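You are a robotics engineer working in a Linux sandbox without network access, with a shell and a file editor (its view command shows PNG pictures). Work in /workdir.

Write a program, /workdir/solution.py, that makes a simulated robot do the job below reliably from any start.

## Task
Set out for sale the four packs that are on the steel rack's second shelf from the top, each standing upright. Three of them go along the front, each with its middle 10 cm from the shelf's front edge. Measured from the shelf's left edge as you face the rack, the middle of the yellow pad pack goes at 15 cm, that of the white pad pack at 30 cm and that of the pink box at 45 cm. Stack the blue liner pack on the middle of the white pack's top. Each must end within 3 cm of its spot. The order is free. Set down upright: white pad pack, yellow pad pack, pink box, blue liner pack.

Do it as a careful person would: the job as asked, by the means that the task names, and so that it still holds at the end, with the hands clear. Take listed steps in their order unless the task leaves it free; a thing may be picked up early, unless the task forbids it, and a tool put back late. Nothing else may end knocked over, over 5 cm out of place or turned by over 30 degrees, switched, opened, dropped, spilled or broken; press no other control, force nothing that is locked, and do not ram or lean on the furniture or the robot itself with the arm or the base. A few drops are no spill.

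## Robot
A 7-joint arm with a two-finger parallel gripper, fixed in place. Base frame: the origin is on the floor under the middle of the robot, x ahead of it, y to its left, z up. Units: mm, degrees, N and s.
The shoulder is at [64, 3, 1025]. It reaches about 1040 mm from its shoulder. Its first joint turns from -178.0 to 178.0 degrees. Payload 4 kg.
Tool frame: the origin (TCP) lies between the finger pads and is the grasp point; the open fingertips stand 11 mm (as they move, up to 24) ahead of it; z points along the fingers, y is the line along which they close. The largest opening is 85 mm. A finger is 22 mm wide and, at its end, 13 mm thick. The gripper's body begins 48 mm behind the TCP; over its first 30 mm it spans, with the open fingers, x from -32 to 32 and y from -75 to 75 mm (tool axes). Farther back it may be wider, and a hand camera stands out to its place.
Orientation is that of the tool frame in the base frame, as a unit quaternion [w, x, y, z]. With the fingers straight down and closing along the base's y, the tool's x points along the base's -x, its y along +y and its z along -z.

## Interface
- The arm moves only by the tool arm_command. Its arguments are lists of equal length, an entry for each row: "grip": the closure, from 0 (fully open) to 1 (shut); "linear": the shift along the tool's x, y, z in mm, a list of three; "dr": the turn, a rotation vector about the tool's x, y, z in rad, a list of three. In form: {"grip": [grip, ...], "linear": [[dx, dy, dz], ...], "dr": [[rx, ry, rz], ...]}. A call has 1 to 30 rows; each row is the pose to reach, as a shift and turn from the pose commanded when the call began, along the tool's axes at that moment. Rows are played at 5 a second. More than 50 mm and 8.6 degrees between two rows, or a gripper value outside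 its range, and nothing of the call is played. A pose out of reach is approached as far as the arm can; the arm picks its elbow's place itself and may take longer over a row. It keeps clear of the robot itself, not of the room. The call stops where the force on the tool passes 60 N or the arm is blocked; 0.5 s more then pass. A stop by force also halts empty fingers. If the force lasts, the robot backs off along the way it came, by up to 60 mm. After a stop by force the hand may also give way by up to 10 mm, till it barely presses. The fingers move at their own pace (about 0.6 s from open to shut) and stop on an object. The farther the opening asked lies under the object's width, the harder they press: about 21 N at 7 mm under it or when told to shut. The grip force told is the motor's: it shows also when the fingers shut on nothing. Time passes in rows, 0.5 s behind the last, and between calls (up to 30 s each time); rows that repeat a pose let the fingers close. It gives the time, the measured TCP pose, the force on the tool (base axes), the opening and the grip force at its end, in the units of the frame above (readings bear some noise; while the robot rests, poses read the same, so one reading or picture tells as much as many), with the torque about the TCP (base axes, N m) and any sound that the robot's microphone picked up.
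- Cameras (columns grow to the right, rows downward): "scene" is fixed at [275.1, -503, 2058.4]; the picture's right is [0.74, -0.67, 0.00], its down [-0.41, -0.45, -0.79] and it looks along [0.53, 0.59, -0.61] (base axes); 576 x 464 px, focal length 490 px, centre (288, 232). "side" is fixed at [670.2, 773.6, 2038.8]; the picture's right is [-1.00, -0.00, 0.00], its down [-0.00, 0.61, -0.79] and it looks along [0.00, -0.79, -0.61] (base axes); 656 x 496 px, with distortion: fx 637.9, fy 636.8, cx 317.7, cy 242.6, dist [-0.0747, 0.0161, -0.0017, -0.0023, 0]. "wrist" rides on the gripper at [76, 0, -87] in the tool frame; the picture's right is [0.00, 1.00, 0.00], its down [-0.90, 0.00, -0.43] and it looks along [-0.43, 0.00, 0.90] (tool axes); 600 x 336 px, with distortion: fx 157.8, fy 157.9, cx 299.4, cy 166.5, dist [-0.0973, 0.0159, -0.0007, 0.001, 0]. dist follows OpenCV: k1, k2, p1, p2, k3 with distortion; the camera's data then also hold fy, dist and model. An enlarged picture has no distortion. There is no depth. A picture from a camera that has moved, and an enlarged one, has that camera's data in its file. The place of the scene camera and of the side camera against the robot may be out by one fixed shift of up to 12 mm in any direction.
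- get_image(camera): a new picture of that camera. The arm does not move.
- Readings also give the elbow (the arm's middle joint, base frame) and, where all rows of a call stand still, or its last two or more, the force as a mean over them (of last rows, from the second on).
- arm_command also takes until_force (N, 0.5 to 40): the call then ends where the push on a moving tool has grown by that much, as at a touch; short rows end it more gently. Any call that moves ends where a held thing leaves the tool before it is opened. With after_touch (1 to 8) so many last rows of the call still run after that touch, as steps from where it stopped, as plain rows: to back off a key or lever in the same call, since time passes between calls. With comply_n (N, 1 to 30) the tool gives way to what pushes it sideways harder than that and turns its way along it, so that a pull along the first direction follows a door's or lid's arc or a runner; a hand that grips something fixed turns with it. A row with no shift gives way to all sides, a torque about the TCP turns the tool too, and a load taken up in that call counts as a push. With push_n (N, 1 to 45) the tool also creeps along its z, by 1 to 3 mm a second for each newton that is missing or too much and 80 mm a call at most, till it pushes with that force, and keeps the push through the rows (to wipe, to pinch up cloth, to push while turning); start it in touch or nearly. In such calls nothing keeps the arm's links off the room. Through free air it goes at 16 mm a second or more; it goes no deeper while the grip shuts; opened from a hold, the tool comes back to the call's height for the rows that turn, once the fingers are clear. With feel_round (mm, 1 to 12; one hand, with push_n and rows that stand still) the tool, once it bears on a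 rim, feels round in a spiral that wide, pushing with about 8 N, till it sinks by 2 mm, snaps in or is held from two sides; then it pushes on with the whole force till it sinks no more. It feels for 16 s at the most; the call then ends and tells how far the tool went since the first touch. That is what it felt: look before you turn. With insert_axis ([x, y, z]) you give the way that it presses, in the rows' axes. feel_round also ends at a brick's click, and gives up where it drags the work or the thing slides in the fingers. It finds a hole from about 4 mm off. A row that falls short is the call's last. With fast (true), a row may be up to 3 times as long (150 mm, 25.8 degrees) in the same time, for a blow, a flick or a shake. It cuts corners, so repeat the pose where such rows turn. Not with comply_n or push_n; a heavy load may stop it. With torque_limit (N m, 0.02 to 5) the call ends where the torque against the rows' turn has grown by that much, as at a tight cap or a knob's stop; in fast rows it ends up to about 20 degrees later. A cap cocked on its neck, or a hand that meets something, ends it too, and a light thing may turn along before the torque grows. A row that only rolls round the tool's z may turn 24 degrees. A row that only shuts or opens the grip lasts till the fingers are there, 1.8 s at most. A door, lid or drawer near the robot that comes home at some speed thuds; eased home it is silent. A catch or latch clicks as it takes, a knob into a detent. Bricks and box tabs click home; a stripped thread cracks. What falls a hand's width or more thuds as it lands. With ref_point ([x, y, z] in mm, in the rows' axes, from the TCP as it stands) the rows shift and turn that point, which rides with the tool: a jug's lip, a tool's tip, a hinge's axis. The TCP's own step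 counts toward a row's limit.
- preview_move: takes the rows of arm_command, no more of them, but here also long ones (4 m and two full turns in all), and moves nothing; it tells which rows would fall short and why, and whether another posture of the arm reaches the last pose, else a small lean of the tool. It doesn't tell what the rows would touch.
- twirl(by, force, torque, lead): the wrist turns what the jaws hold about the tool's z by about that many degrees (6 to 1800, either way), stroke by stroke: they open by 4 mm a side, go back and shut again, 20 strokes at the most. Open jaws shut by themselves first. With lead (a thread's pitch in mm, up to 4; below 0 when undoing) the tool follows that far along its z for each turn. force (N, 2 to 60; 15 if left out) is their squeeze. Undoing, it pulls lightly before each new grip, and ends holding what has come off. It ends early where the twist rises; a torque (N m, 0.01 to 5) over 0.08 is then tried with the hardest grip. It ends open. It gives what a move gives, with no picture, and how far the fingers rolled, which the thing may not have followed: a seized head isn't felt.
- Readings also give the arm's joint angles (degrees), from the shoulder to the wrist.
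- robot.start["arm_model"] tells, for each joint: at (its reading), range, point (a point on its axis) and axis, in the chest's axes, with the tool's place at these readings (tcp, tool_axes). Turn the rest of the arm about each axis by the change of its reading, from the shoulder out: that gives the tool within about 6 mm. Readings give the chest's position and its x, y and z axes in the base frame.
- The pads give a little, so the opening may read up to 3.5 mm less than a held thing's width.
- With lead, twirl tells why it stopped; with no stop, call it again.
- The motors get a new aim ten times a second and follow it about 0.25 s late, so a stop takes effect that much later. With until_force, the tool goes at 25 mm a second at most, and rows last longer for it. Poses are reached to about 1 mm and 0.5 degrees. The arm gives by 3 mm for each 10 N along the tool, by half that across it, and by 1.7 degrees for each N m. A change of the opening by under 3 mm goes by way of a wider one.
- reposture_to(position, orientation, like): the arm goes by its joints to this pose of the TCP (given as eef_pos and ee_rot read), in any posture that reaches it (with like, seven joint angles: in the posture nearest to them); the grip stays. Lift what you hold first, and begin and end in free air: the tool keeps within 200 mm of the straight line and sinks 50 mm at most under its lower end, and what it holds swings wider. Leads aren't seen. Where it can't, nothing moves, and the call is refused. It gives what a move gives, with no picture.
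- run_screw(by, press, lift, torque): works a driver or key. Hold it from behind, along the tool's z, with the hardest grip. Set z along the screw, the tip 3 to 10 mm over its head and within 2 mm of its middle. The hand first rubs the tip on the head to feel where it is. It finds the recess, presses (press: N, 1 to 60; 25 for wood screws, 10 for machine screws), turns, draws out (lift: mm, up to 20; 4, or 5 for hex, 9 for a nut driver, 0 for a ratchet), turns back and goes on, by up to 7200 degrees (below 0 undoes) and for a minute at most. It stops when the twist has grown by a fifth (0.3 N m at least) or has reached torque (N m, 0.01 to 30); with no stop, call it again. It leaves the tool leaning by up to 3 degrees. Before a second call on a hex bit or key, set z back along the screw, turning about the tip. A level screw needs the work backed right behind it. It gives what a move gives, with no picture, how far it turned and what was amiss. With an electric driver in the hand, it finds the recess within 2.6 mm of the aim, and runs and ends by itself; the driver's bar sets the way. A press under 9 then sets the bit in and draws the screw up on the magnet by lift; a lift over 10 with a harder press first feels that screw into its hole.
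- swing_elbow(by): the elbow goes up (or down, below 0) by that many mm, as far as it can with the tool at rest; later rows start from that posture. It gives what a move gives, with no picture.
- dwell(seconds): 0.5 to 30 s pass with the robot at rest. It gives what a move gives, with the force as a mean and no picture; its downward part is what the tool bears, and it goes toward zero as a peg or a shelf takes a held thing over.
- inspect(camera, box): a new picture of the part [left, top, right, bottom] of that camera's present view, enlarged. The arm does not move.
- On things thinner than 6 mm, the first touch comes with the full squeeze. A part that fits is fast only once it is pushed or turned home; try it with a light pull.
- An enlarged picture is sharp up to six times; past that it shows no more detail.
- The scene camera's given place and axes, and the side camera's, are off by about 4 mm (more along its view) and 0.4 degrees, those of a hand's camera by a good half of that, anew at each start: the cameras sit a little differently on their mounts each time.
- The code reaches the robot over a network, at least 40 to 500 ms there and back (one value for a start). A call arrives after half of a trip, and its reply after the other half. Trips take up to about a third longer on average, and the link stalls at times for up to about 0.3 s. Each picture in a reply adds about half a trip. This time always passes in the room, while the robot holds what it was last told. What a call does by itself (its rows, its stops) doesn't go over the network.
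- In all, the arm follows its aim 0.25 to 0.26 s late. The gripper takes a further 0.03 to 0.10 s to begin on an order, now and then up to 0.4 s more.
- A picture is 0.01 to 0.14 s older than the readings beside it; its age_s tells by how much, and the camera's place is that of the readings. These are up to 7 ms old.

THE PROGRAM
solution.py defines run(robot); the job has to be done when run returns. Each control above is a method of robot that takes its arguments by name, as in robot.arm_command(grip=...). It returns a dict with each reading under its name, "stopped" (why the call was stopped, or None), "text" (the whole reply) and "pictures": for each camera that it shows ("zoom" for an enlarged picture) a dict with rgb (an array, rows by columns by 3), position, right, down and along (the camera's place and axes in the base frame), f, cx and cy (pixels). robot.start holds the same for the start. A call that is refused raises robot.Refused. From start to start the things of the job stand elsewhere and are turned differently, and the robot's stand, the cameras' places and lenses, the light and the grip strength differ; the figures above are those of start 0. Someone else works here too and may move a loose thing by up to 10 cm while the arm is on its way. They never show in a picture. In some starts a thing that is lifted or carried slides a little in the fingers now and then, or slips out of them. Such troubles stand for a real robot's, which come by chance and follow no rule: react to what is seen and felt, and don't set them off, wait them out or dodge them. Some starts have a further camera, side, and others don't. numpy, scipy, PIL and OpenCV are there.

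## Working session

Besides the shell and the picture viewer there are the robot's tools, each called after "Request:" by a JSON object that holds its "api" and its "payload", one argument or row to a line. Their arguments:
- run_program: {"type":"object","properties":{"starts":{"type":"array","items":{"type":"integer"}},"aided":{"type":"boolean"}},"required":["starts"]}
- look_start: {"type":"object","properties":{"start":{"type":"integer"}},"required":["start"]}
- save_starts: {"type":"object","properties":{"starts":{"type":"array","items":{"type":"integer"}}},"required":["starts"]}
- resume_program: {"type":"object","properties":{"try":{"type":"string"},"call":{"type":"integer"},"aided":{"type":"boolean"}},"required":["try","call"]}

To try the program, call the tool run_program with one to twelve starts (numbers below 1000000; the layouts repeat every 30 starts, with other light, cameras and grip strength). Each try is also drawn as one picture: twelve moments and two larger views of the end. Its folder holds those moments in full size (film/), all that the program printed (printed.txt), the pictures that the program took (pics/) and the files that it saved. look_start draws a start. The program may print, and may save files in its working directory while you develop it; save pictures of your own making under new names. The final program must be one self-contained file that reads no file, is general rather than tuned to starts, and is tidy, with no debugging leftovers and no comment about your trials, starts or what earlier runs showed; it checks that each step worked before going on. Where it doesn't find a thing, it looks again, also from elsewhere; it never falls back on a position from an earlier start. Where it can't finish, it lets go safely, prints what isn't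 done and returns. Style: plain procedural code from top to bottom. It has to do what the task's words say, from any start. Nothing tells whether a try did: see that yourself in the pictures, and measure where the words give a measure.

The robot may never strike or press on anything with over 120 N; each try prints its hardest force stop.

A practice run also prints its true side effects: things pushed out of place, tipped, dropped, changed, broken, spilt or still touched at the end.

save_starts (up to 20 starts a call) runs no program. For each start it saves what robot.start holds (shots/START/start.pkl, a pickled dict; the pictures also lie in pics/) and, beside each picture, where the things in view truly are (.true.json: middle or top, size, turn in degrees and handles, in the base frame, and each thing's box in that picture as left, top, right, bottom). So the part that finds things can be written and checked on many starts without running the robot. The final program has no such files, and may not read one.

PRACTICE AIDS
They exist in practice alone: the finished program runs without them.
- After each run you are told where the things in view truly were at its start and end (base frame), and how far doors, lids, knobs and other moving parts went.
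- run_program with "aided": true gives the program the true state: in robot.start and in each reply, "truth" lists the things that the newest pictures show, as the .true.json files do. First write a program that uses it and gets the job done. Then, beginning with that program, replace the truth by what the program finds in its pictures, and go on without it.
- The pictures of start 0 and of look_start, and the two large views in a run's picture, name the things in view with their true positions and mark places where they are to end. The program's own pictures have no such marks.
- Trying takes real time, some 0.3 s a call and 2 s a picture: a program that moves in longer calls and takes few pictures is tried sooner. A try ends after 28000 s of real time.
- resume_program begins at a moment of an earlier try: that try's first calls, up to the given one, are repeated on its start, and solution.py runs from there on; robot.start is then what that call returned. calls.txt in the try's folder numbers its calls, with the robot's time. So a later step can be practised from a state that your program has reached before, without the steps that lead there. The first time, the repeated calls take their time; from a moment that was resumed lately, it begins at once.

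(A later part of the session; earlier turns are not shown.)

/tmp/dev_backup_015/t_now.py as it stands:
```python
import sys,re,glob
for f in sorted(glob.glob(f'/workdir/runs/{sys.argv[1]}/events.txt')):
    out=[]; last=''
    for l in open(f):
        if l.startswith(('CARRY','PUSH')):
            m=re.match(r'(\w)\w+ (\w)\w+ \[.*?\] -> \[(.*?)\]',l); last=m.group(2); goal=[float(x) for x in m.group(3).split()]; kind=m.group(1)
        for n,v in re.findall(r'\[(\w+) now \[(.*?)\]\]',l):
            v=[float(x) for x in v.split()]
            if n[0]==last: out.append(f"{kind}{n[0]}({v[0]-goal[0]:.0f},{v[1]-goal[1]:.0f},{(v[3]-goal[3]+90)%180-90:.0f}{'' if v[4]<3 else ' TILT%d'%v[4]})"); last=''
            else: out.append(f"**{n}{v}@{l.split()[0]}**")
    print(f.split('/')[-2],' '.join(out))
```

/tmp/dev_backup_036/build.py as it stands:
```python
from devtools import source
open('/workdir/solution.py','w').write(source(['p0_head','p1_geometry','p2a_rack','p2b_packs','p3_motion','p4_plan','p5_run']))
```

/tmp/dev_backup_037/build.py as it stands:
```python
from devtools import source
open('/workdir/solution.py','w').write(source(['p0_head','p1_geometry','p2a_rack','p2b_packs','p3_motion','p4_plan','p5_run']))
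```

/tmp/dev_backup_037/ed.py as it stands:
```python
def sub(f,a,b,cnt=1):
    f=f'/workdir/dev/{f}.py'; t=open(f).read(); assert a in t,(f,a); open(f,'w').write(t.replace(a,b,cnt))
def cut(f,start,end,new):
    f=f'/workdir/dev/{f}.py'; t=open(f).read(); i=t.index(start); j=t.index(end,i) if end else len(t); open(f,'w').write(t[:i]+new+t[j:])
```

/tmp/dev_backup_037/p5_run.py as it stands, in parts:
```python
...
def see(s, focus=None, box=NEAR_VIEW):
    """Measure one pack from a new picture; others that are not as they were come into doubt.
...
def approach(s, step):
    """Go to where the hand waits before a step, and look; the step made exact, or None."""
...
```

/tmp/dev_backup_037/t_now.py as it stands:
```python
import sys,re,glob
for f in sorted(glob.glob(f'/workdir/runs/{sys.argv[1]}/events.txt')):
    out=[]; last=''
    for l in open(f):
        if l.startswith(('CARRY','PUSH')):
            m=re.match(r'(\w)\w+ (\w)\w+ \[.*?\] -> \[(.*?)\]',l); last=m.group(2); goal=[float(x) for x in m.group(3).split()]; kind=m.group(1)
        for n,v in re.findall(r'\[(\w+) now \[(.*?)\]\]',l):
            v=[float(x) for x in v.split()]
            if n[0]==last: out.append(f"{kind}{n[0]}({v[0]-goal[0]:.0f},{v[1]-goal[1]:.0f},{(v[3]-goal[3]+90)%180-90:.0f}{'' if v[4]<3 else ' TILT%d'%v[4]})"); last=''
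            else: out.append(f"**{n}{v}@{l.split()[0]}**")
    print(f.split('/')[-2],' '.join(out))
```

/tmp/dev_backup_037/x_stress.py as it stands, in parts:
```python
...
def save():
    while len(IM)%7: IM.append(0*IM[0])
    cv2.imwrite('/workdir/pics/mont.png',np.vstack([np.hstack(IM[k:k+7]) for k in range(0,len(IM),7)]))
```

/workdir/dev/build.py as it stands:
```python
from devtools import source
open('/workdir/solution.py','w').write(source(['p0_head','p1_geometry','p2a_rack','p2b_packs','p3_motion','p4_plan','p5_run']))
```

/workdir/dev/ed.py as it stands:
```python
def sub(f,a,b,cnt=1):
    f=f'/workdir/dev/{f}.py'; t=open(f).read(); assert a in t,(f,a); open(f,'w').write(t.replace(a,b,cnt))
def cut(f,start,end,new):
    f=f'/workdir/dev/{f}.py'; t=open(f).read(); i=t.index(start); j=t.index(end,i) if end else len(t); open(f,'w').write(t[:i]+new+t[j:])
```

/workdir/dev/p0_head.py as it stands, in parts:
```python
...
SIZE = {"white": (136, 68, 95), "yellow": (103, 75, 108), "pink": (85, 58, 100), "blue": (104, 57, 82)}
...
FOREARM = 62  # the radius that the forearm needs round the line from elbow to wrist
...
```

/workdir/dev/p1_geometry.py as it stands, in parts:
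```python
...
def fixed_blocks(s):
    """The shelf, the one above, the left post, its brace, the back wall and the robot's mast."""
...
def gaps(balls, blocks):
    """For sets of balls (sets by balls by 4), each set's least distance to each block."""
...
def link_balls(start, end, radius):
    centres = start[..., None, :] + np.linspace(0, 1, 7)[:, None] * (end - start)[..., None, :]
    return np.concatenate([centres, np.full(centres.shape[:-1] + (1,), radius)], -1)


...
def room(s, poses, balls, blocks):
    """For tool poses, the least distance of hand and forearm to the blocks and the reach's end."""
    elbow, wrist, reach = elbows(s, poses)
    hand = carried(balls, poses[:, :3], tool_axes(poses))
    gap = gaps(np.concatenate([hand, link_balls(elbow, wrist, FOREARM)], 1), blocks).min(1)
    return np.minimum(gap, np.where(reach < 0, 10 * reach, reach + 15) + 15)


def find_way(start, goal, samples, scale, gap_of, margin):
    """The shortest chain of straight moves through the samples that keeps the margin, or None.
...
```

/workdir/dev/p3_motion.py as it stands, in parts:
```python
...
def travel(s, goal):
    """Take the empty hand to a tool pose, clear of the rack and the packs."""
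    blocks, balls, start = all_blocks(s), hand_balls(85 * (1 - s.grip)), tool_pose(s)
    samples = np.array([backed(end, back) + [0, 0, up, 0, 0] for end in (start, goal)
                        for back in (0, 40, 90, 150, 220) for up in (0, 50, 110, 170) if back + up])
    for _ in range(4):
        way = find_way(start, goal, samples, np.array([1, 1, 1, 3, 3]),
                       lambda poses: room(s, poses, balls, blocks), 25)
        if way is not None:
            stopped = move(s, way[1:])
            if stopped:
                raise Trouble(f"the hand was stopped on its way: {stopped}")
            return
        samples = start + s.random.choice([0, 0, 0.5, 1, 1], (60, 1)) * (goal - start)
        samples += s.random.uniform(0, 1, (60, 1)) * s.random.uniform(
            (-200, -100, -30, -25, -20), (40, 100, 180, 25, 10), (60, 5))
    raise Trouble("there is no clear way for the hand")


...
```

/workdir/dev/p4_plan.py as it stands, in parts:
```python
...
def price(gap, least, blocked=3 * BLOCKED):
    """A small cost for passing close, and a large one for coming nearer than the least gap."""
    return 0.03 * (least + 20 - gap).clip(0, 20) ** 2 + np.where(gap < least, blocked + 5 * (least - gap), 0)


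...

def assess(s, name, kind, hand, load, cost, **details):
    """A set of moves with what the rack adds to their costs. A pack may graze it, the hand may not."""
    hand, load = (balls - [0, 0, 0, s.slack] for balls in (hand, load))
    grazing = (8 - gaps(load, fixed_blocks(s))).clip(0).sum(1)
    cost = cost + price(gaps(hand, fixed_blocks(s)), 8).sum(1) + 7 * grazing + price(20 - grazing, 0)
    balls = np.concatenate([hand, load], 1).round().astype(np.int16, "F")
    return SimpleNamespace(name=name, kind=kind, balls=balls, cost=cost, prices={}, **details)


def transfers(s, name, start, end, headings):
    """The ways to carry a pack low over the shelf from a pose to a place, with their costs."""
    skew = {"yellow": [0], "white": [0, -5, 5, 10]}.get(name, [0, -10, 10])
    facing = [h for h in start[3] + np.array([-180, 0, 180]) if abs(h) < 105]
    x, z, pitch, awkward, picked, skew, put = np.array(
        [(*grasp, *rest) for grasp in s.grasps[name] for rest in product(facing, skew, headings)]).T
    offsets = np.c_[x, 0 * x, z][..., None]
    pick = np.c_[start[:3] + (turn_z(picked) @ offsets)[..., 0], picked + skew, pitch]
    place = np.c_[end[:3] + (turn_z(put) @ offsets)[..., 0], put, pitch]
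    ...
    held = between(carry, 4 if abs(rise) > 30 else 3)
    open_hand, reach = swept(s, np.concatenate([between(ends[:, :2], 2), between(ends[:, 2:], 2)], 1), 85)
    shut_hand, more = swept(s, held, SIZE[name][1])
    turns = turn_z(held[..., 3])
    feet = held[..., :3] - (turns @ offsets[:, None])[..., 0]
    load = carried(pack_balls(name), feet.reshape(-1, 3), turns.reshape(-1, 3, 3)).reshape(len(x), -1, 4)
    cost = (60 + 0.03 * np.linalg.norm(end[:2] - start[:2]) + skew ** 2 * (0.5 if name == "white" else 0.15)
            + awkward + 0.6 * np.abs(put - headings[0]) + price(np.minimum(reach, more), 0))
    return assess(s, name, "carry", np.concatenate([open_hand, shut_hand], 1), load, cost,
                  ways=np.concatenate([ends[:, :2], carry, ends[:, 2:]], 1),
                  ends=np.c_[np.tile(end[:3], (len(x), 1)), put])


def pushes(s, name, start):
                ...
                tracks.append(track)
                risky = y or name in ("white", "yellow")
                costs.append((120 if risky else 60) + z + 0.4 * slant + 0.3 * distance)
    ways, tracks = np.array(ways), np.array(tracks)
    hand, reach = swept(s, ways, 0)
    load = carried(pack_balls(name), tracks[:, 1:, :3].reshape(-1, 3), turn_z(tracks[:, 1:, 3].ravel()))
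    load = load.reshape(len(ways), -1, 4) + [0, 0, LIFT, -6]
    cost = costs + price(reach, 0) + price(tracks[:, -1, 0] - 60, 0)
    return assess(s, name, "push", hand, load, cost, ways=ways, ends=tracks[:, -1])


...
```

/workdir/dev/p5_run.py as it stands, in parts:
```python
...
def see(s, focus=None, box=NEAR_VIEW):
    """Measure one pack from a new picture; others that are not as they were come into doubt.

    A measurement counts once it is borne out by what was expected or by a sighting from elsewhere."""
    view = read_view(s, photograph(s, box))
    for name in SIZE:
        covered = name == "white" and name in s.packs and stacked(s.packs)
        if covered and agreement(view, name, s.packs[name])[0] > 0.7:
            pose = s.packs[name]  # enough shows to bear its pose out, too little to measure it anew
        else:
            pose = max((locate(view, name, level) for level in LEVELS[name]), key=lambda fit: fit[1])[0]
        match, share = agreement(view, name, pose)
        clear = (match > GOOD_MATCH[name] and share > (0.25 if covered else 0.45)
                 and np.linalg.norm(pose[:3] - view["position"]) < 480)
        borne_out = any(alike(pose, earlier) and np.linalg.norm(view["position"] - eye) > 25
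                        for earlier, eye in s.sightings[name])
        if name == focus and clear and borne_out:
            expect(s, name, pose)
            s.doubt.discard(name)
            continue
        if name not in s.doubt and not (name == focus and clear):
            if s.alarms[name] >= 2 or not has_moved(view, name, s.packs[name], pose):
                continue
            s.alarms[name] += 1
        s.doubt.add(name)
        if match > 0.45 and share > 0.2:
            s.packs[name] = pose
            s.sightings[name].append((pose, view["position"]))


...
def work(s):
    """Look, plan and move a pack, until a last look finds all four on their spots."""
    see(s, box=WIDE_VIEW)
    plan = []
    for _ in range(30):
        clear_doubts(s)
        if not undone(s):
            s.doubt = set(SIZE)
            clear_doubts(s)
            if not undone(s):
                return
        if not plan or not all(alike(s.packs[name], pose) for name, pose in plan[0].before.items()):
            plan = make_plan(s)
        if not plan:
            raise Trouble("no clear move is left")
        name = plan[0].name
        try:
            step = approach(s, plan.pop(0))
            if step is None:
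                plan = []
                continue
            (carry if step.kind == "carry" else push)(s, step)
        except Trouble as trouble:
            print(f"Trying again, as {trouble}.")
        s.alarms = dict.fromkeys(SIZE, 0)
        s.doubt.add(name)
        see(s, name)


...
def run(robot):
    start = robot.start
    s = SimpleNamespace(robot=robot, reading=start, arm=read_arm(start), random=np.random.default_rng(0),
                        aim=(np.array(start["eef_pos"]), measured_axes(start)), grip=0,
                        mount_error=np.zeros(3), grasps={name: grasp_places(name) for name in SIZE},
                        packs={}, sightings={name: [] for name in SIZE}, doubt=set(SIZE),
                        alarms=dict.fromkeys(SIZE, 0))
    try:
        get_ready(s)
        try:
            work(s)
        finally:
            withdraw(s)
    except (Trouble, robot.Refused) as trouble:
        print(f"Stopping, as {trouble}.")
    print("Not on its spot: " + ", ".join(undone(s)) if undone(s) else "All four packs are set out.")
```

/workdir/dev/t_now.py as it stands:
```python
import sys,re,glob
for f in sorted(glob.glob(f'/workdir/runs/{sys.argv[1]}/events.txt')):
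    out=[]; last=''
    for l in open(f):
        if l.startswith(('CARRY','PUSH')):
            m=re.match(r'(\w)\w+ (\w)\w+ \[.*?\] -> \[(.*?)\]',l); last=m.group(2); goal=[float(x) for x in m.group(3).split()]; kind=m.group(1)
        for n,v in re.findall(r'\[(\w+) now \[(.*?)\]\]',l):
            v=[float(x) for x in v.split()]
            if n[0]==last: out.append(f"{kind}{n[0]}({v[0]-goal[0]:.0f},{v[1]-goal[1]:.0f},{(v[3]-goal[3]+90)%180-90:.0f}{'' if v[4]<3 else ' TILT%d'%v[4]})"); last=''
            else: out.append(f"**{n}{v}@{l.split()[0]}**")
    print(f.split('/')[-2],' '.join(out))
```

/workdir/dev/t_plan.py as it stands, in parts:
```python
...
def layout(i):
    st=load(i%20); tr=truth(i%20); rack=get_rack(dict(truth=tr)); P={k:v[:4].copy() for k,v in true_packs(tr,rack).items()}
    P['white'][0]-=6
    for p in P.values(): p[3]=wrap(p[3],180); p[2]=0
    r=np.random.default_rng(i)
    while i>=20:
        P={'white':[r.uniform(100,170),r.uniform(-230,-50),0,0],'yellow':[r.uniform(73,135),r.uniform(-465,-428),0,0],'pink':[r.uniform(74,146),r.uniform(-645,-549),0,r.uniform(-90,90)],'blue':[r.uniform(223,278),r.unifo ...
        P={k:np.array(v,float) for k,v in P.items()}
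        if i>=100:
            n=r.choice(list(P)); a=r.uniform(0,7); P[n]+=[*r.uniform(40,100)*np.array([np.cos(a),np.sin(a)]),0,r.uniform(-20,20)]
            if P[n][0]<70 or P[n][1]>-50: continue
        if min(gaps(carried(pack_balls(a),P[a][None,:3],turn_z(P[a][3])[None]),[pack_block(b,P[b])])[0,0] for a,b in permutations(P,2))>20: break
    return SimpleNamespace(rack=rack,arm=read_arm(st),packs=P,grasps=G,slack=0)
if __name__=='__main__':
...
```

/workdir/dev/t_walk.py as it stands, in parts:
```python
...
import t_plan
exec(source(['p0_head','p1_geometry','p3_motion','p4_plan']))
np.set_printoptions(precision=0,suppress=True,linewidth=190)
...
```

```bash
cd /workdir/dev; python - <<'E'
from ed import *
sub('p1_geometry','np.concatenate([hand, link_balls(elbow, wrist, FOREARM)], 1), blocks)','np.concatenate([hand, link_balls(elbow, wrist, 45)], 1), blocks)')
sub('p3_motion','''    for _ in range(4):
        way = find_way(start, goal, samples, np.array([1, 1, 1, 3, 3]),
                       lambda poses: room(s, poses, balls, blocks), 25)''','''    for margin in (25, 25, 25, 18, 12):
        way = find_way(start, goal, samples, np.array([1, 1, 1, 3, 3]),
                       lambda poses: room(s, poses, balls, blocks), margin)''')
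cut('p4_plan','def assess(','def transfers(','''def assess(s, name, kind, ways, ends, hand, load, cost):
    """A set of moves with what the rack and earlier failures add to their costs.

    A pack may graze the rack, the hand may not."""
    hand, load = (balls - [0, 0, 0, s.slack] for balls in (hand, load))
    grazing = (8 - gaps(load, fixed_blocks(s))).clip(0).sum(1)
    cost = cost + price(gaps(hand, fixed_blocks(s)), 8).sum(1) + 7 * grazing + price(20 - grazing, 0)
    cost += sum(40 * (np.abs(ways[:, 1] - pose).max(1) < 6) for pose in s.failures)
    balls = np.concatenate([hand, load], 1).round().astype(np.int16, "F")
    return SimpleNamespace(name=name, kind=kind, ways=ways, ends=ends, balls=balls, cost=cost, prices={})


''')
sub('p4_plan','''    return assess(s, name, "carry", np.concatenate([open_hand, shut_hand], 1), load, cost,
                  ways=np.concatenate([ends[:, :2], carry, ends[:, 2:]], 1),
                  ends=np.c_[np.tile(end[:3], (len(x), 1)), put])''','''    return assess(s, name, "carry", np.concatenate([ends[:, :2], carry, ends[:, 2:]], 1),
                  np.c_[np.tile(end[:3], (len(x), 1)), put], np.concatenate([open_hand, shut_hand], 1), load, cost)''')
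sub('p4_plan','''    return assess(s, name, "push", hand, load, cost, ways=ways, ends=tracks[:, -1])''','''    return assess(s, name, "push", ways, tracks[:, -1], hand, load, cost)''')
sub('p4_plan','''    return assess(s, name, "carry", np.concatenate([ends[:, :2], carry, ends[:, 2:]], 1),
                  np.c_[np.tile(end[:3], (len(x), 1)), put], np.concatenate([open_hand, shut_hand], 1), load, cost)''','''    ways, hand = np.concatenate([ends[:, :2], carry, ends[:, 2:]], 1), np.concatenate([open_hand, shut_hand], 1)
    return assess(s, name, "carry", ways, np.c_[np.tile(end[:3], (len(x), 1)), put], hand, load, cost)''')
sub('p4_plan','''    ways, hand = np.concatenate([ends[:, :2], carry, ends[:, 2:]], 1), np.concatenate([open_hand, shut_hand], 1)
''','''    ways = np.concatenate([ends[:, :2], carry, ends[:, 2:]], 1)
    hand = np.concatenate([open_hand, shut_hand], 1)
''')
cut('p5_run','        name = plan[0].name\n','        s.alarms = dict','''        planned = plan.pop(0)
        try:
            step = approach(s, planned)
            if step is None:
                plan = []
                continue
            (carry if step.kind == "carry" else push)(s, step)
        except Trouble as trouble:
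            print(f"Trying again, as {trouble}.")
            s.failures.append(planned.way[1])
            plan = []
''')
sub('p5_run','''        s.doubt.add(name)
        see(s, name)


def withdraw''','''        s.doubt.add(planned.name)
        see(s, planned.name)


def withdraw''')
sub('p5_run','alarms=dict.fromkeys(SIZE, 0))','alarms=dict.fromkeys(SIZE, 0), failures=[])')
sub('t_plan','grasps=G,slack=0)','grasps=G,slack=0,failures=[])')
E
export OMP_NUM_THREADS=1; (timeout 570 python t_walk.py $(seq 0 2 40) > /tmp/w1.txt 2>&1 &); timeout 560 python t_walk.py $(seq 1 2 41) > /tmp/w2.txt 2>&1; cat /tmp/w1.txt /tmp/w2.txt;  cd ..; python dev/t_now.py '0*' | grep -o '^[0-9_a-z]*\|\*\*[^*]*\*\*' | grep -B1 '\*\*' | grep -v '^--' | tr '\n' ' '
```

```text
0 6 
2 7 
4 6 
6 7 
8 6 
10 5 
12 8 
14 6 
16 6 
18 7 
20 5 
22 9 
24 9 
26 8 
28 9 
30 8 
32 6 
34 8 
   FAIL push white [ -60. -182.  175.   40.   22.]->[-62. -64.  62. -10.  30.]
      ('hand', ([164., 172., 157., 175., 537., 188.,  81., 144., 262., 523., 381.]), 'fore', ([334., 260., 397., 426., 738., 104.,  28., 395., 509., 536., 524.]), 'reach', ([72.]))
      ('hand', ([ 70., 266.,  41., 119., 561., 265., 194.,  73., 292., 665., 478.]), 'fore', ([321., 339., 261., 288., 784.,  30.,  36., 315., 524., 689., 637.]), 'reach', ([11.]))
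 [push white 7s] [off white 7s]
36 7 
1 7 
3 6 
5 7 
7 6 
9 6 
11 6 
13 7 
15 5 
17 5 
19 6 
21 8 
23 8 
25 6 
27 7 
29 5 
31 8 
33 6 
35 7 
   FAIL hover white [  12. -118.   93.  -20.   22.]->[ -60. -529.  175.   40.   22.]
      ('hand', ([ 80., 227.,  31.,  80., 479., 302., 224., 217.,  30., 439., 431.]), 'fore', ([265., 291., 193., 220., 716.,  67.,  60., 358., 275., 491., 597.]), 'reach', ([10.]))
      ('hand', ([164., 172., 488., 497., 537., 376., 291., 144., 348., 102., 252.]), 'fore', ([328., 260., 654., 684., 738., 192., 166., 376., 558., 310., 498.]), 'reach', ([15.]))
 [hover white 10s]
37 8 
39 6 
41 6 
009_start10 **yellow[153.0, -463.0, 0.0, 0.0, 0.0]@see#9** 011_start12 **white[155.0, -175.0, 0.0, 0.0, 0.0]@see#11** 012_start6 **white[184.0, -224.0, 0.0, 0.0, 0.0]@see#14** 015_start14 **pink[100.0, -606.0, -1.0, -80.0, -1.0]@see#25** 015_start32 **blue[104.0, -301.0, 90.0, -10.0, -1.0]@see#33** 015_start35 **yellow[74.0, -478.0, -1.0, -2.0, -1.0]@see#11** 015_start37 **yellow[79.0, -507.0, 0.0, 0.0, 0.0]@see#15** 015_start38 **pink[227.0, -673.0, 0.0, -34.0, 0.0]@see#14** 015_start49 **yellow[83.0, -504.0, 0.0, 0.0, 0.0]@see#17** 035_start26 **pink[130.0, -516.0, 0.0, 79.0, 0.0]@see#14** 037_start23 **white[103.0, -275.0, 0.0, 0.0, 0.0]@see#12** 037_start26 **white[99.0, -299.0, -3.0, -2.0, -1.0]@see#34** 
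```

```bash
cd /workdir/dev; pkill -f t_walk.py; python build.py; cd ..; python -m py_compile solution.py && wc solution.py; awk 'length>110' solution.py; cp solution.py /tmp/sol_039.py
```

```text
 1212  7501 57423 solution.py
```

Request:
{"api": "run_program", "payload": {
  "starts": [95,96,72,73,74,75,76,77,78,79,80,81]
}}

```text
start 95: the program ran to its end; ended at 331 s after 124 calls; force stops 0; side effects: none; picture: runs/039_start95/film.png
truly, at the start (base frame, mm): white pad pack middle [559.0, 140.0, 1424.0], turned 0.0 degrees; third shelf's left panel top [658.0, -5.0, 1377.0], turned -90.0 degrees; yellow pad pack middle [498.0, -91.0, 1431.0], turned 0.0 degrees; pink tampon box middle [513.0, -295.0, 1427.0], turned 166.0 degrees; blue liner pack middle [634.0, -186.0, 1418.0], turned 64.0 degrees; black night pad pack middle [645.0, 79.0, 933.0], turned -74.0 degrees; bagged cloth pack middle [662.0, 92.0, 912.0], turned -61.0 degrees; black night pad pack middle [664.0, -12.0, 938.0], turned -81.0 degrees; blue tissue multipack middle [654.0, 88.0, 861.0], turned -88.0 degrees; upper tea carton flap middle [521.0, -183.0, 929.0], turned to 41.9 degrees (shut 0.0, open 140.0); barley tea drink box middle [591.0, -129.0, 882.0], turned -90.0 degrees; black night pad pack middle [695.0, -55.0, 941.0], turned -95.0 degrees
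truly, at the end (base frame, mm): white pad pack middle [501.0, 49.0, 1423.0]; third shelf's left panel top [658.0, -5.0, 1377.0], turned -90.0 degrees; yellow pad pack middle [502.0, 202.0, 1430.0]; pink tampon box middle [502.0, -101.0, 1427.0]; blue liner pack middle [504.0, 48.0, 1508.0]
truly, parts that move: upper tea carton flap turns from 0 (shut) to 140 (open) degrees: 41.9 at the start, 41.9 to 41.9 on the way, 41.9 at the end
All four packs are set out.

start 96: the program ran to its end; ended at 386 s after 136 calls; force stops 0; side effects: none; picture: runs/039_start96/film.png
truly, at the start (base frame, mm): white pad pack middle [733.0, 244.0, 1424.0], turned 0.0 degrees; third shelf's left panel top [858.0, 45.0, 1377.0], turned -90.0 degrees; yellow pad pack middle [708.0, -36.0, 1431.0], turned 0.0 degrees; pink tampon box middle [684.0, -178.0, 1427.0], turned -28.0 degrees; blue liner pack middle [840.0, -109.0, 1418.0], turned -101.0 degrees; upper tea carton flap middle [721.0, -133.0, 929.0], turned to 41.9 degrees (shut 0.0, open 140.0)
truly, at the end (base frame, mm): white pad pack middle [703.0, 103.0, 1424.0]; third shelf's left panel top [858.0, 45.0, 1377.0], turned -90.0 degrees; yellow pad pack middle [704.0, 252.0, 1430.0]; pink tampon box middle [703.0, -50.0, 1427.0]; blue liner pack middle [705.0, 100.0, 1510.0]
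truly, parts that move: upper tea carton flap turns from 0 (shut) to 140 (open) degrees: 41.9 at the start, 41.9 to 41.9 on the way, 41.9 at the end
All four packs are set out.

start 72: the program ran to its end; ended at 476 s after 175 calls; force stops 0; side effects: none; picture: runs/039_start72/film.png
truly, at the start (base frame, mm): white pad pack middle [718.0, 174.0, 1424.0], turned 0.0 degrees; third shelf's left panel top [858.0, 45.0, 1377.0], turned -90.0 degrees; yellow pad pack middle [711.0, -42.0, 1431.0], turned 0.0 degrees; pink tampon box middle [706.0, -165.0, 1427.0], turned -88.0 degrees; blue liner pack middle [853.0, -146.0, 1418.0], turned -68.0 degrees; upper tea carton flap middle [721.0, -133.0, 929.0], turned to 41.9 degrees (shut 0.0, open 140.0)
truly, at the end (base frame, mm): white pad pack middle [706.0, 101.0, 1424.0]; third shelf's left panel top [858.0, 45.0, 1377.0], turned -90.0 degrees; yellow pad pack middle [699.0, 249.0, 1430.0]; pink tampon box middle [702.0, -49.0, 1427.0]; blue liner pack middle [704.0, 97.0, 1510.0]
truly, parts that move: upper tea carton flap turns from 0 (shut) to 140 (open) degrees: 41.9 at the start, 41.9 to 41.9 on the way, 41.9 at the end
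All four packs are set out.

start 73: the program ran to its end; ended at 298 s after 116 calls; force stops 0; side effects: none; picture: runs/039_start73/film.png
truly, at the start (base frame, mm): white pad pack middle [653.0, 337.0, 1424.0], turned 0.0 degrees; third shelf's left panel top [758.0, 145.0, 1377.0], turned -90.0 degrees; yellow pad pack middle [634.0, 72.0, 1431.0], turned 0.0 degrees; pink tampon box middle [614.0, -127.0, 1427.0], turned -80.0 degrees; blue liner pack middle [738.0, -73.0, 1418.0], turned -171.0 degrees; black night pad pack middle [745.0, 229.0, 933.0], turned -74.0 degrees; bagged cloth pack middle [762.0, 242.0, 912.0], turned -61.0 degrees; upper tea carton flap middle [621.0, -33.0, 929.0], turned to 41.9 degrees (shut 0.0, open 140.0); black night pad pack middle [764.0, 138.0, 938.0], turned -81.0 degrees
truly, at the end (base frame, mm): white pad pack middle [605.0, 199.0, 1424.0]; third shelf's left panel top [758.0, 145.0, 1377.0], turned -90.0 degrees; yellow pad pack middle [605.0, 352.0, 1430.0]; pink tampon box middle [604.0, 48.0, 1427.0]; blue liner pack middle [608.0, 203.0, 1509.0]
truly, parts that move: upper tea carton flap turns from 0 (shut) to 140 (open) degrees: 41.9 at the start, 41.9 to 41.9 on the way, 41.9 at the end
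All four packs are set out.

start 74: the program ran to its end; ended at 400 s after 147 calls; force stops 0; side effects: none; picture: runs/039_start74/film.png
truly, at the start (base frame, mm): white pad pack middle [625.0, 400.0, 1424.0], turned 0.0 degrees; third shelf's left panel top [708.0, 95.0, 1377.0], turned -90.0 degrees; yellow pad pack middle [568.0, 10.0, 1431.0], turned 0.0 degrees; pink tampon box middle [548.0, -155.0, 1427.0], turned 105.0 degrees; blue liner pack middle [727.0, -57.0, 1418.0], turned -1.0 degrees; black night pad pack middle [695.0, 179.0, 933.0], turned -74.0 degrees; bagged cloth pack middle [712.0, 192.0, 912.0], turned -61.0 degrees; blue tissue multipack middle [704.0, 188.0, 861.0], turned -88.0 degrees; black night pad pack middle [714.0, 88.0, 938.0], turned -81.0 degrees
truly, at the end (base frame, mm): white pad pack middle [548.0, 148.0, 1424.0]; third shelf's left panel top [708.0, 95.0, 1377.0], turned -90.0 degrees; yellow pad pack middle [554.0, 295.0, 1430.0]; pink tampon box middle [553.0, -6.0, 1427.0]; blue liner pack middle [554.0, 148.0, 1510.0]
All four packs are set out.

start 75: the program ran to its end; ended at 258 s after 106 calls; force stops 0; side effects: none; picture: runs/039_start75/film.png
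truly, at the start (base frame, mm): white pad pack middle [609.0, 222.0, 1424.0], turned 0.0 degrees; third shelf's left panel top [708.0, 95.0, 1377.0], turned -90.0 degrees; yellow pad pack middle [567.0, -2.0, 1431.0], turned 0.0 degrees; pink tampon box middle [581.0, -153.0, 1427.0], turned 138.0 degrees; blue liner pack middle [728.0, -95.0, 1418.0], turned 143.0 degrees; upper tea carton flap middle [571.0, -83.0, 929.0], turned to 41.9 degrees (shut 0.0, open 140.0); lower tea carton flap middle [571.0, -83.0, 821.0], turned to 86.0 degrees (shut 0.0, open 86.0); black night pad pack middle [714.0, 88.0, 938.0], turned -81.0 degrees; black night pad pack middle [695.0, 179.0, 933.0], turned -74.0 degrees; black night pad pack middle [745.0, 45.0, 941.0], turned -95.0 degrees; navy night pad pack middle [615.0, -227.0, 900.0], turned -92.0 degrees; bagged cloth pack middle [712.0, 192.0, 912.0], turned -61.0 degrees; white cotton pad box middle [615.0, -213.0, 852.0], turned -92.0 degrees
truly, at the end (base frame, mm): white pad pack middle [553.0, 151.0, 1424.0]; third shelf's left panel top [708.0, 95.0, 1377.0], turned -90.0 degrees; yellow pad pack middle [550.0, 300.0, 1430.0]; pink tampon box middle [554.0, -1.0, 1427.0]; blue liner pack middle [555.0, 150.0, 1510.0]
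truly, parts that move: upper tea carton flap turns from 0 (shut) to 140 (open) degrees: 41.9 at the start, 41.9 to 41.9 on the way, 41.9 at the end; lower tea carton flap turns from 0 (shut) to 86 (open) degrees: 86 at the start, 86 to 86 on the way, 86 at the end
All four packs are set out.

start 76: the program ran to its end; ended at 359 s after 124 calls; force stops 0; side effects: none; picture: runs/039_start76/film.png
truly, at the start (base frame, mm): white pad pack middle [658.0, 59.0, 1424.0], turned 0.0 degrees; third shelf's left panel top [758.0, -155.0, 1377.0], turned -90.0 degrees; yellow pad pack middle [585.0, -240.0, 1431.0], turned 0.0 degrees; pink tampon box middle [646.0, -440.0, 1427.0], turned 33.0 degrees; blue liner pack middle [758.0, -301.0, 1418.0], turned 151.0 degrees; upper tea carton flap middle [621.0, -333.0, 929.0], turned to 41.9 degrees (shut 0.0, open 140.0); lower tea carton flap middle [621.0, -333.0, 821.0], turned to 86.0 degrees (shut 0.0, open 86.0); navy night pad pack middle [665.0, -477.0, 900.0], turned -92.0 degrees; white cotton pad box middle [665.0, -463.0, 852.0], turned -92.0 degrees; light blue label wet wipe pack middle [574.0, -606.0, 876.0], turned -6.0 degrees; black night pad pack middle [764.0, -162.0, 938.0], turned -81.0 degrees
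truly, at the end (base frame, mm): white pad pack middle [601.0, -96.0, 1423.0]; third shelf's left panel top [758.0, -155.0, 1377.0], turned -90.0 degrees; yellow pad pack middle [604.0, 54.0, 1430.0]; pink tampon box middle [605.0, -247.0, 1427.0]; blue liner pack middle [603.0, -99.0, 1510.0]
truly, parts that move: upper tea carton flap turns from 0 (shut) to 140 (open) degrees: 41.9 at the start, 41.9 to 41.9 on the way, 41.9 at the end; lower tea carton flap turns from 0 (shut) to 86 (open) degrees: 86 at the start, 86 to 86 on the way, 86 at the end
All four packs are set out.

start 77: the program ran to its end; ended at 279 s after 103 calls; force stops 0; side effects: none; picture: runs/039_start77/film.png
truly, at the start (base frame, mm): white pad pack middle [760.0, 56.0, 1424.0], turned 0.0 degrees; third shelf's left panel top [858.0, -155.0, 1377.0], turned -90.0 degrees; yellow pad pack middle [682.0, -261.0, 1431.0], turned 0.0 degrees; pink tampon box middle [712.0, -394.0, 1427.0], turned -57.0 degrees; blue liner pack middle [838.0, -315.0, 1418.0], turned -39.0 degrees; upper tea carton flap middle [721.0, -333.0, 929.0], turned to 41.9 degrees (shut 0.0, open 140.0); black night pad pack middle [845.0, -71.0, 933.0], turned -74.0 degrees; black night pad pack middle [864.0, -162.0, 938.0], turned -81.0 degrees; bagged cloth pack middle [862.0, -58.0, 912.0], turned -61.0 degrees; barley tea drink box middle [791.0, -279.0, 882.0], turned -90.0 degrees
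truly, at the end (base frame, mm): white pad pack middle [704.0, -101.0, 1424.0]; third shelf's left panel top [858.0, -155.0, 1377.0], turned -90.0 degrees; yellow pad pack middle [702.0, 51.0, 1430.0]; pink tampon box middle [705.0, -251.0, 1427.0]; blue liner pack middle [704.0, -107.0, 1510.0]
truly, parts that move: upper tea carton flap turns from 0 (shut) to 140 (open) degrees: 41.9 at the start, 41.9 to 41.9 on the way, 41.9 at the end
All four packs are set out.

start 78: the program ran to its end; ended at 453 s after 172 calls; force stops 0; side effects: none; picture: runs/039_start78/film.png
truly, at the start (base frame, mm): white pad pack middle [562.0, 54.0, 1424.0], turned 0.0 degrees; third shelf's left panel top [658.0, -155.0, 1377.0], turned -90.0 degrees; yellow pad pack middle [495.0, -249.0, 1431.0], turned 0.0 degrees; pink tampon box middle [516.0, -438.0, 1427.0], turned -72.0 degrees; blue liner pack middle [658.0, -315.0, 1418.0], turned 73.0 degrees
truly, at the end (base frame, mm): white pad pack middle [501.0, -94.0, 1424.0]; third shelf's left panel top [658.0, -155.0, 1377.0], turned -90.0 degrees; yellow pad pack middle [502.0, 57.0, 1430.0]; pink tampon box middle [501.0, -247.0, 1427.0]; blue liner pack middle [503.0, -99.0, 1510.0]
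All four packs are set out.

start 79: the program ran to its end; ended at 272 s after 111 calls; force stops 0; side effects: none; picture: runs/039_start79/film.png
truly, at the start (base frame, mm): white pad pack middle [715.0, 330.0, 1424.0], turned 0.0 degrees; third shelf's left panel top [858.0, 45.0, 1377.0], turned -90.0 degrees; yellow pad pack middle [674.0, -51.0, 1431.0], turned 0.0 degrees; pink tampon box middle [714.0, -212.0, 1427.0], turned -13.0 degrees; blue liner pack middle [823.0, -107.0, 1418.0], turned 170.0 degrees; upper tea carton flap middle [721.0, -133.0, 929.0], turned to 41.9 degrees (shut 0.0, open 140.0)
truly, at the end (base frame, mm): white pad pack middle [701.0, 102.0, 1424.0]; third shelf's left panel top [858.0, 45.0, 1377.0], turned -90.0 degrees; yellow pad pack middle [702.0, 248.0, 1430.0]; pink tampon box middle [701.0, -52.0, 1427.0]; blue liner pack middle [704.0, 99.0, 1510.0]
truly, parts that move: upper tea carton flap turns from 0 (shut) to 140 (open) degrees: 41.9 at the start, 41.9 to 41.9 on the way, 41.9 at the end
All four packs are set out.

start 80: the program ran to its end; ended at 376 s after 139 calls; force stops 0; side effects: none; picture: runs/039_start80/film.png
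truly, at the start (base frame, mm): white pad pack middle [739.0, -278.0, 1424.0], turned -45.0 degrees; third shelf's left panel top [639.0, -505.0, 1377.0], turned -135.0 degrees; yellow pad pack middle [471.0, -457.0, 1431.0], turned -45.0 degrees; pink tampon box middle [315.0, -575.0, 1427.0], turned -114.0 degrees; blue liner pack middle [530.0, -629.0, 1418.0], turned -65.0 degrees
truly, at the end (base frame, mm): white pad pack middle [566.0, -357.0, 1424.0]; third shelf's left panel top [639.0, -505.0, 1377.0], turned -135.0 degrees; yellow pad pack middle [667.0, -244.0, 1430.0]; pink tampon box middle [460.0, -458.0, 1427.0]; blue liner pack middle [566.0, -356.0, 1510.0]
truly, parts that move: upper tea carton flap turns from 0 (shut) to 140 (open) degrees: 41.9 at the start, 41.9 to 41.9 on the way, 41.9 at the end
All four packs are set out.

start 81: the program ran to its end; ended at 453 s after 160 calls; force stops 0; side effects: none; picture: runs/039_start81/film.png
truly, at the start (base frame, mm): white pad pack middle [551.0, 329.0, 1424.0], turned 45.0 degrees; third shelf's left panel top [717.0, 285.0, 1377.0], turned -45.0 degrees; yellow pad pack middle [665.0, 121.0, 1431.0], turned 45.0 degrees; pink tampon box middle [766.0, -15.0, 1427.0], turned 113.0 degrees; blue liner pack middle [823.0, 194.0, 1418.0], turned 77.0 degrees; upper tea carton flap middle [746.0, 62.0, 929.0], turned to 41.9 degrees (shut 0.0, open 140.0); lower tea carton flap middle [746.0, 62.0, 821.0], turned to 86.0 degrees (shut 0.0, open 86.0)
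truly, at the end (base frame, mm): white pad pack middle [568.0, 218.0, 1424.0]; third shelf's left panel top [717.0, 285.0, 1377.0], turned -45.0 degrees; yellow pad pack middle [460.0, 320.0, 1430.0]; pink tampon box middle [675.0, 109.0, 1427.0]; blue liner pack middle [571.0, 215.0, 1510.0]
truly, parts that move: upper tea carton flap turns from 0 (shut) to 140 (open) degrees: 41.9 at the start, 41.9 to 41.9 on the way, 41.9 at the end; lower tea carton flap turns from 0 (shut) to 86 (open) degrees: 86 at the start, 86 to 86 on the way, 86 at the end
Trying again, as the hand was stopped on its way: the arm fell short.
All four packs are set out.
```

```bash
cd /workdir; cat > dev/t_check.py <<'E'
import sys,numpy as np
# start, panel x, y, turn, white xyz, yellow xyz, pink xyz, blue xyz  (copied from the "truly, at the end" lines)
for l in sys.stdin:
    v=np.array(l.split(),float)
    if not len(v): continue
    a=np.radians(v[3]+90); R=np.array([[np.cos(a),-np.sin(a)],[np.sin(a),np.cos(a)]]); o=v[1:3]-R@[258,-355]
    w,y,p,b=v[4:].reshape(4,3)
    e=[np.linalg.norm(q[:2]-o-R@g) for q,g in ((w,(100,-300)),(y,(100,-150)),(p,(100,-450)))]+[np.linalg.norm(b[:2]-w[:2])]
    up=np.abs(np.array([w[2],y[2],p[2],b[2]])-[1424,1431,1427,1510]).max()
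    print(int(v[0]),'off (w,y,p,b):',np.round(e).astype(int),'height off',int(up),'OK' if max(e)<30 and up<6 else 'FAIL')
E
python dev/t_check.py <<'E'
95 658 -5 -90 501 49 1423 502 202 1430 502 -101 1427 504 48 1508
96 858 45 -90 703 103 1424 704 252 1430 703 -50 1427 705 100 1510
72 858 45 -90 706 101 1424 699 249 1430 702 -49 1427 704 97 1510
73 758 145 -90 605 199 1424 605 352 1430 604 48 1427 608 203 1509
74 708 95 -90 548 148 1424 554 295 1430 553 -6 1427 554 148 1510
75 708 95 -90 553 151 1424 550 300 1430 554 -1 1427 555 150 1510
76 758 -155 -90 601 -96 1423 604 54 1430 605 -247 1427 603 -99 1510
77 858 -155 -90 704 -101 1424 702 51 1430 705 -251 1427 704 -107 1510
78 658 -155 -90 501 -94 1424 502 57 1430 501 -247 1427 503 -99 1510
79 858 45 -90 701 102 1424 702 248 1430 701 -52 1427 704 99 1510
80 639 -505 -135 566 -357 1424 667 -244 1430 460 -458 1427 566 -356 1510
81 717 285 -45 568 218 1424 460 320 1430 675 109 1427 571 215 1510
E
python - <<'E'
from PIL import Image
S=[95,96,72,73,74,75,76,77,78,79,80,81]
M=Image.new('RGB',(4*480,3*300))
import glob
for k,s in enumerate(S):
    f=sorted(glob.glob(f'/workdir/runs/039_start{s}/film/11_*'))[0]
    M.paste(Image.open(f).crop((120,40,520,290)).resize((480,300)),(k%4*480,k//4*300))
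M.save('/workdir/pics/ends.png')
E
python - <<'E'
import re,glob,numpy as np,collections
D=collections.defaultdict(list)
for f in sorted(glob.glob('/workdir/runs/0*/events.txt')):
    cur=None
    for l in open(f):
        m=re.match(r'CARRY (\w+) \[(.*?)\] -> \[(.*?)\].*pick \[(.*?)\]',l)
        if m: cur=m.group(1); a,b,p=[np.array(m.group(i).split(),float) for i in (2,3,4)]; n=0; continue
        m=re.match(r"\s+move \{'until_force': [35]\} at \[(.*?)\].*stopped",l)
        if m and cur:
            z=float(m.group(1).split()[2]); D[cur+('^' if b[2]>0 else '')].append((z-p[2]-b[2]+a[2],f.split('/')[-2])); cur=None
for k,v in D.items():
    x=np.array([a for a,_ in v]); print(k,len(x),np.percentile(x,[0,10,50,90,100]),[(a,r) for a,r in v if a>4])
E
```

```text
95 off (w,y,p,b): [1 3 2 3] height off 2 OK
96 off (w,y,p,b): [4 4 3 4] height off 1 OK
72 off (w,y,p,b): [6 1 2 4] height off 1 OK
73 off (w,y,p,b): [5 5 4 5] height off 1 OK
74 off (w,y,p,b): [3 6 7 6] height off 1 OK
75 off (w,y,p,b): [3 0 4 2] height off 1 OK
76 off (w,y,p,b): [4 6 6 4] height off 1 OK
77 off (w,y,p,b): [4 2 5 6] height off 1 OK
78 off (w,y,p,b): [6 7 3 5] height off 1 OK
79 off (w,y,p,b): [2 3 2 4] height off 1 OK
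80 off (w,y,p,b): [3 7 2 1] height off 1 OK
81 off (w,y,p,b): [6 2 4 4] height off 1 OK
white 83 [-8. -4. -2. -1.  6.] [(np.float64(6.0), '013_start17')]
yellow 54 [-3. -3. -1.  1.  1.] []
blue^ 43 [-9.  -7.8 -6.  -4.  -2. ] []
pink 63 [-3. -1.  0.  1. 13.] [(np.float64(11.0), '013_start2'), (np.float64(13.0), '013_start4')]
blue 10 [-5.  -4.1 -2.5  0.1  1. ] []
```

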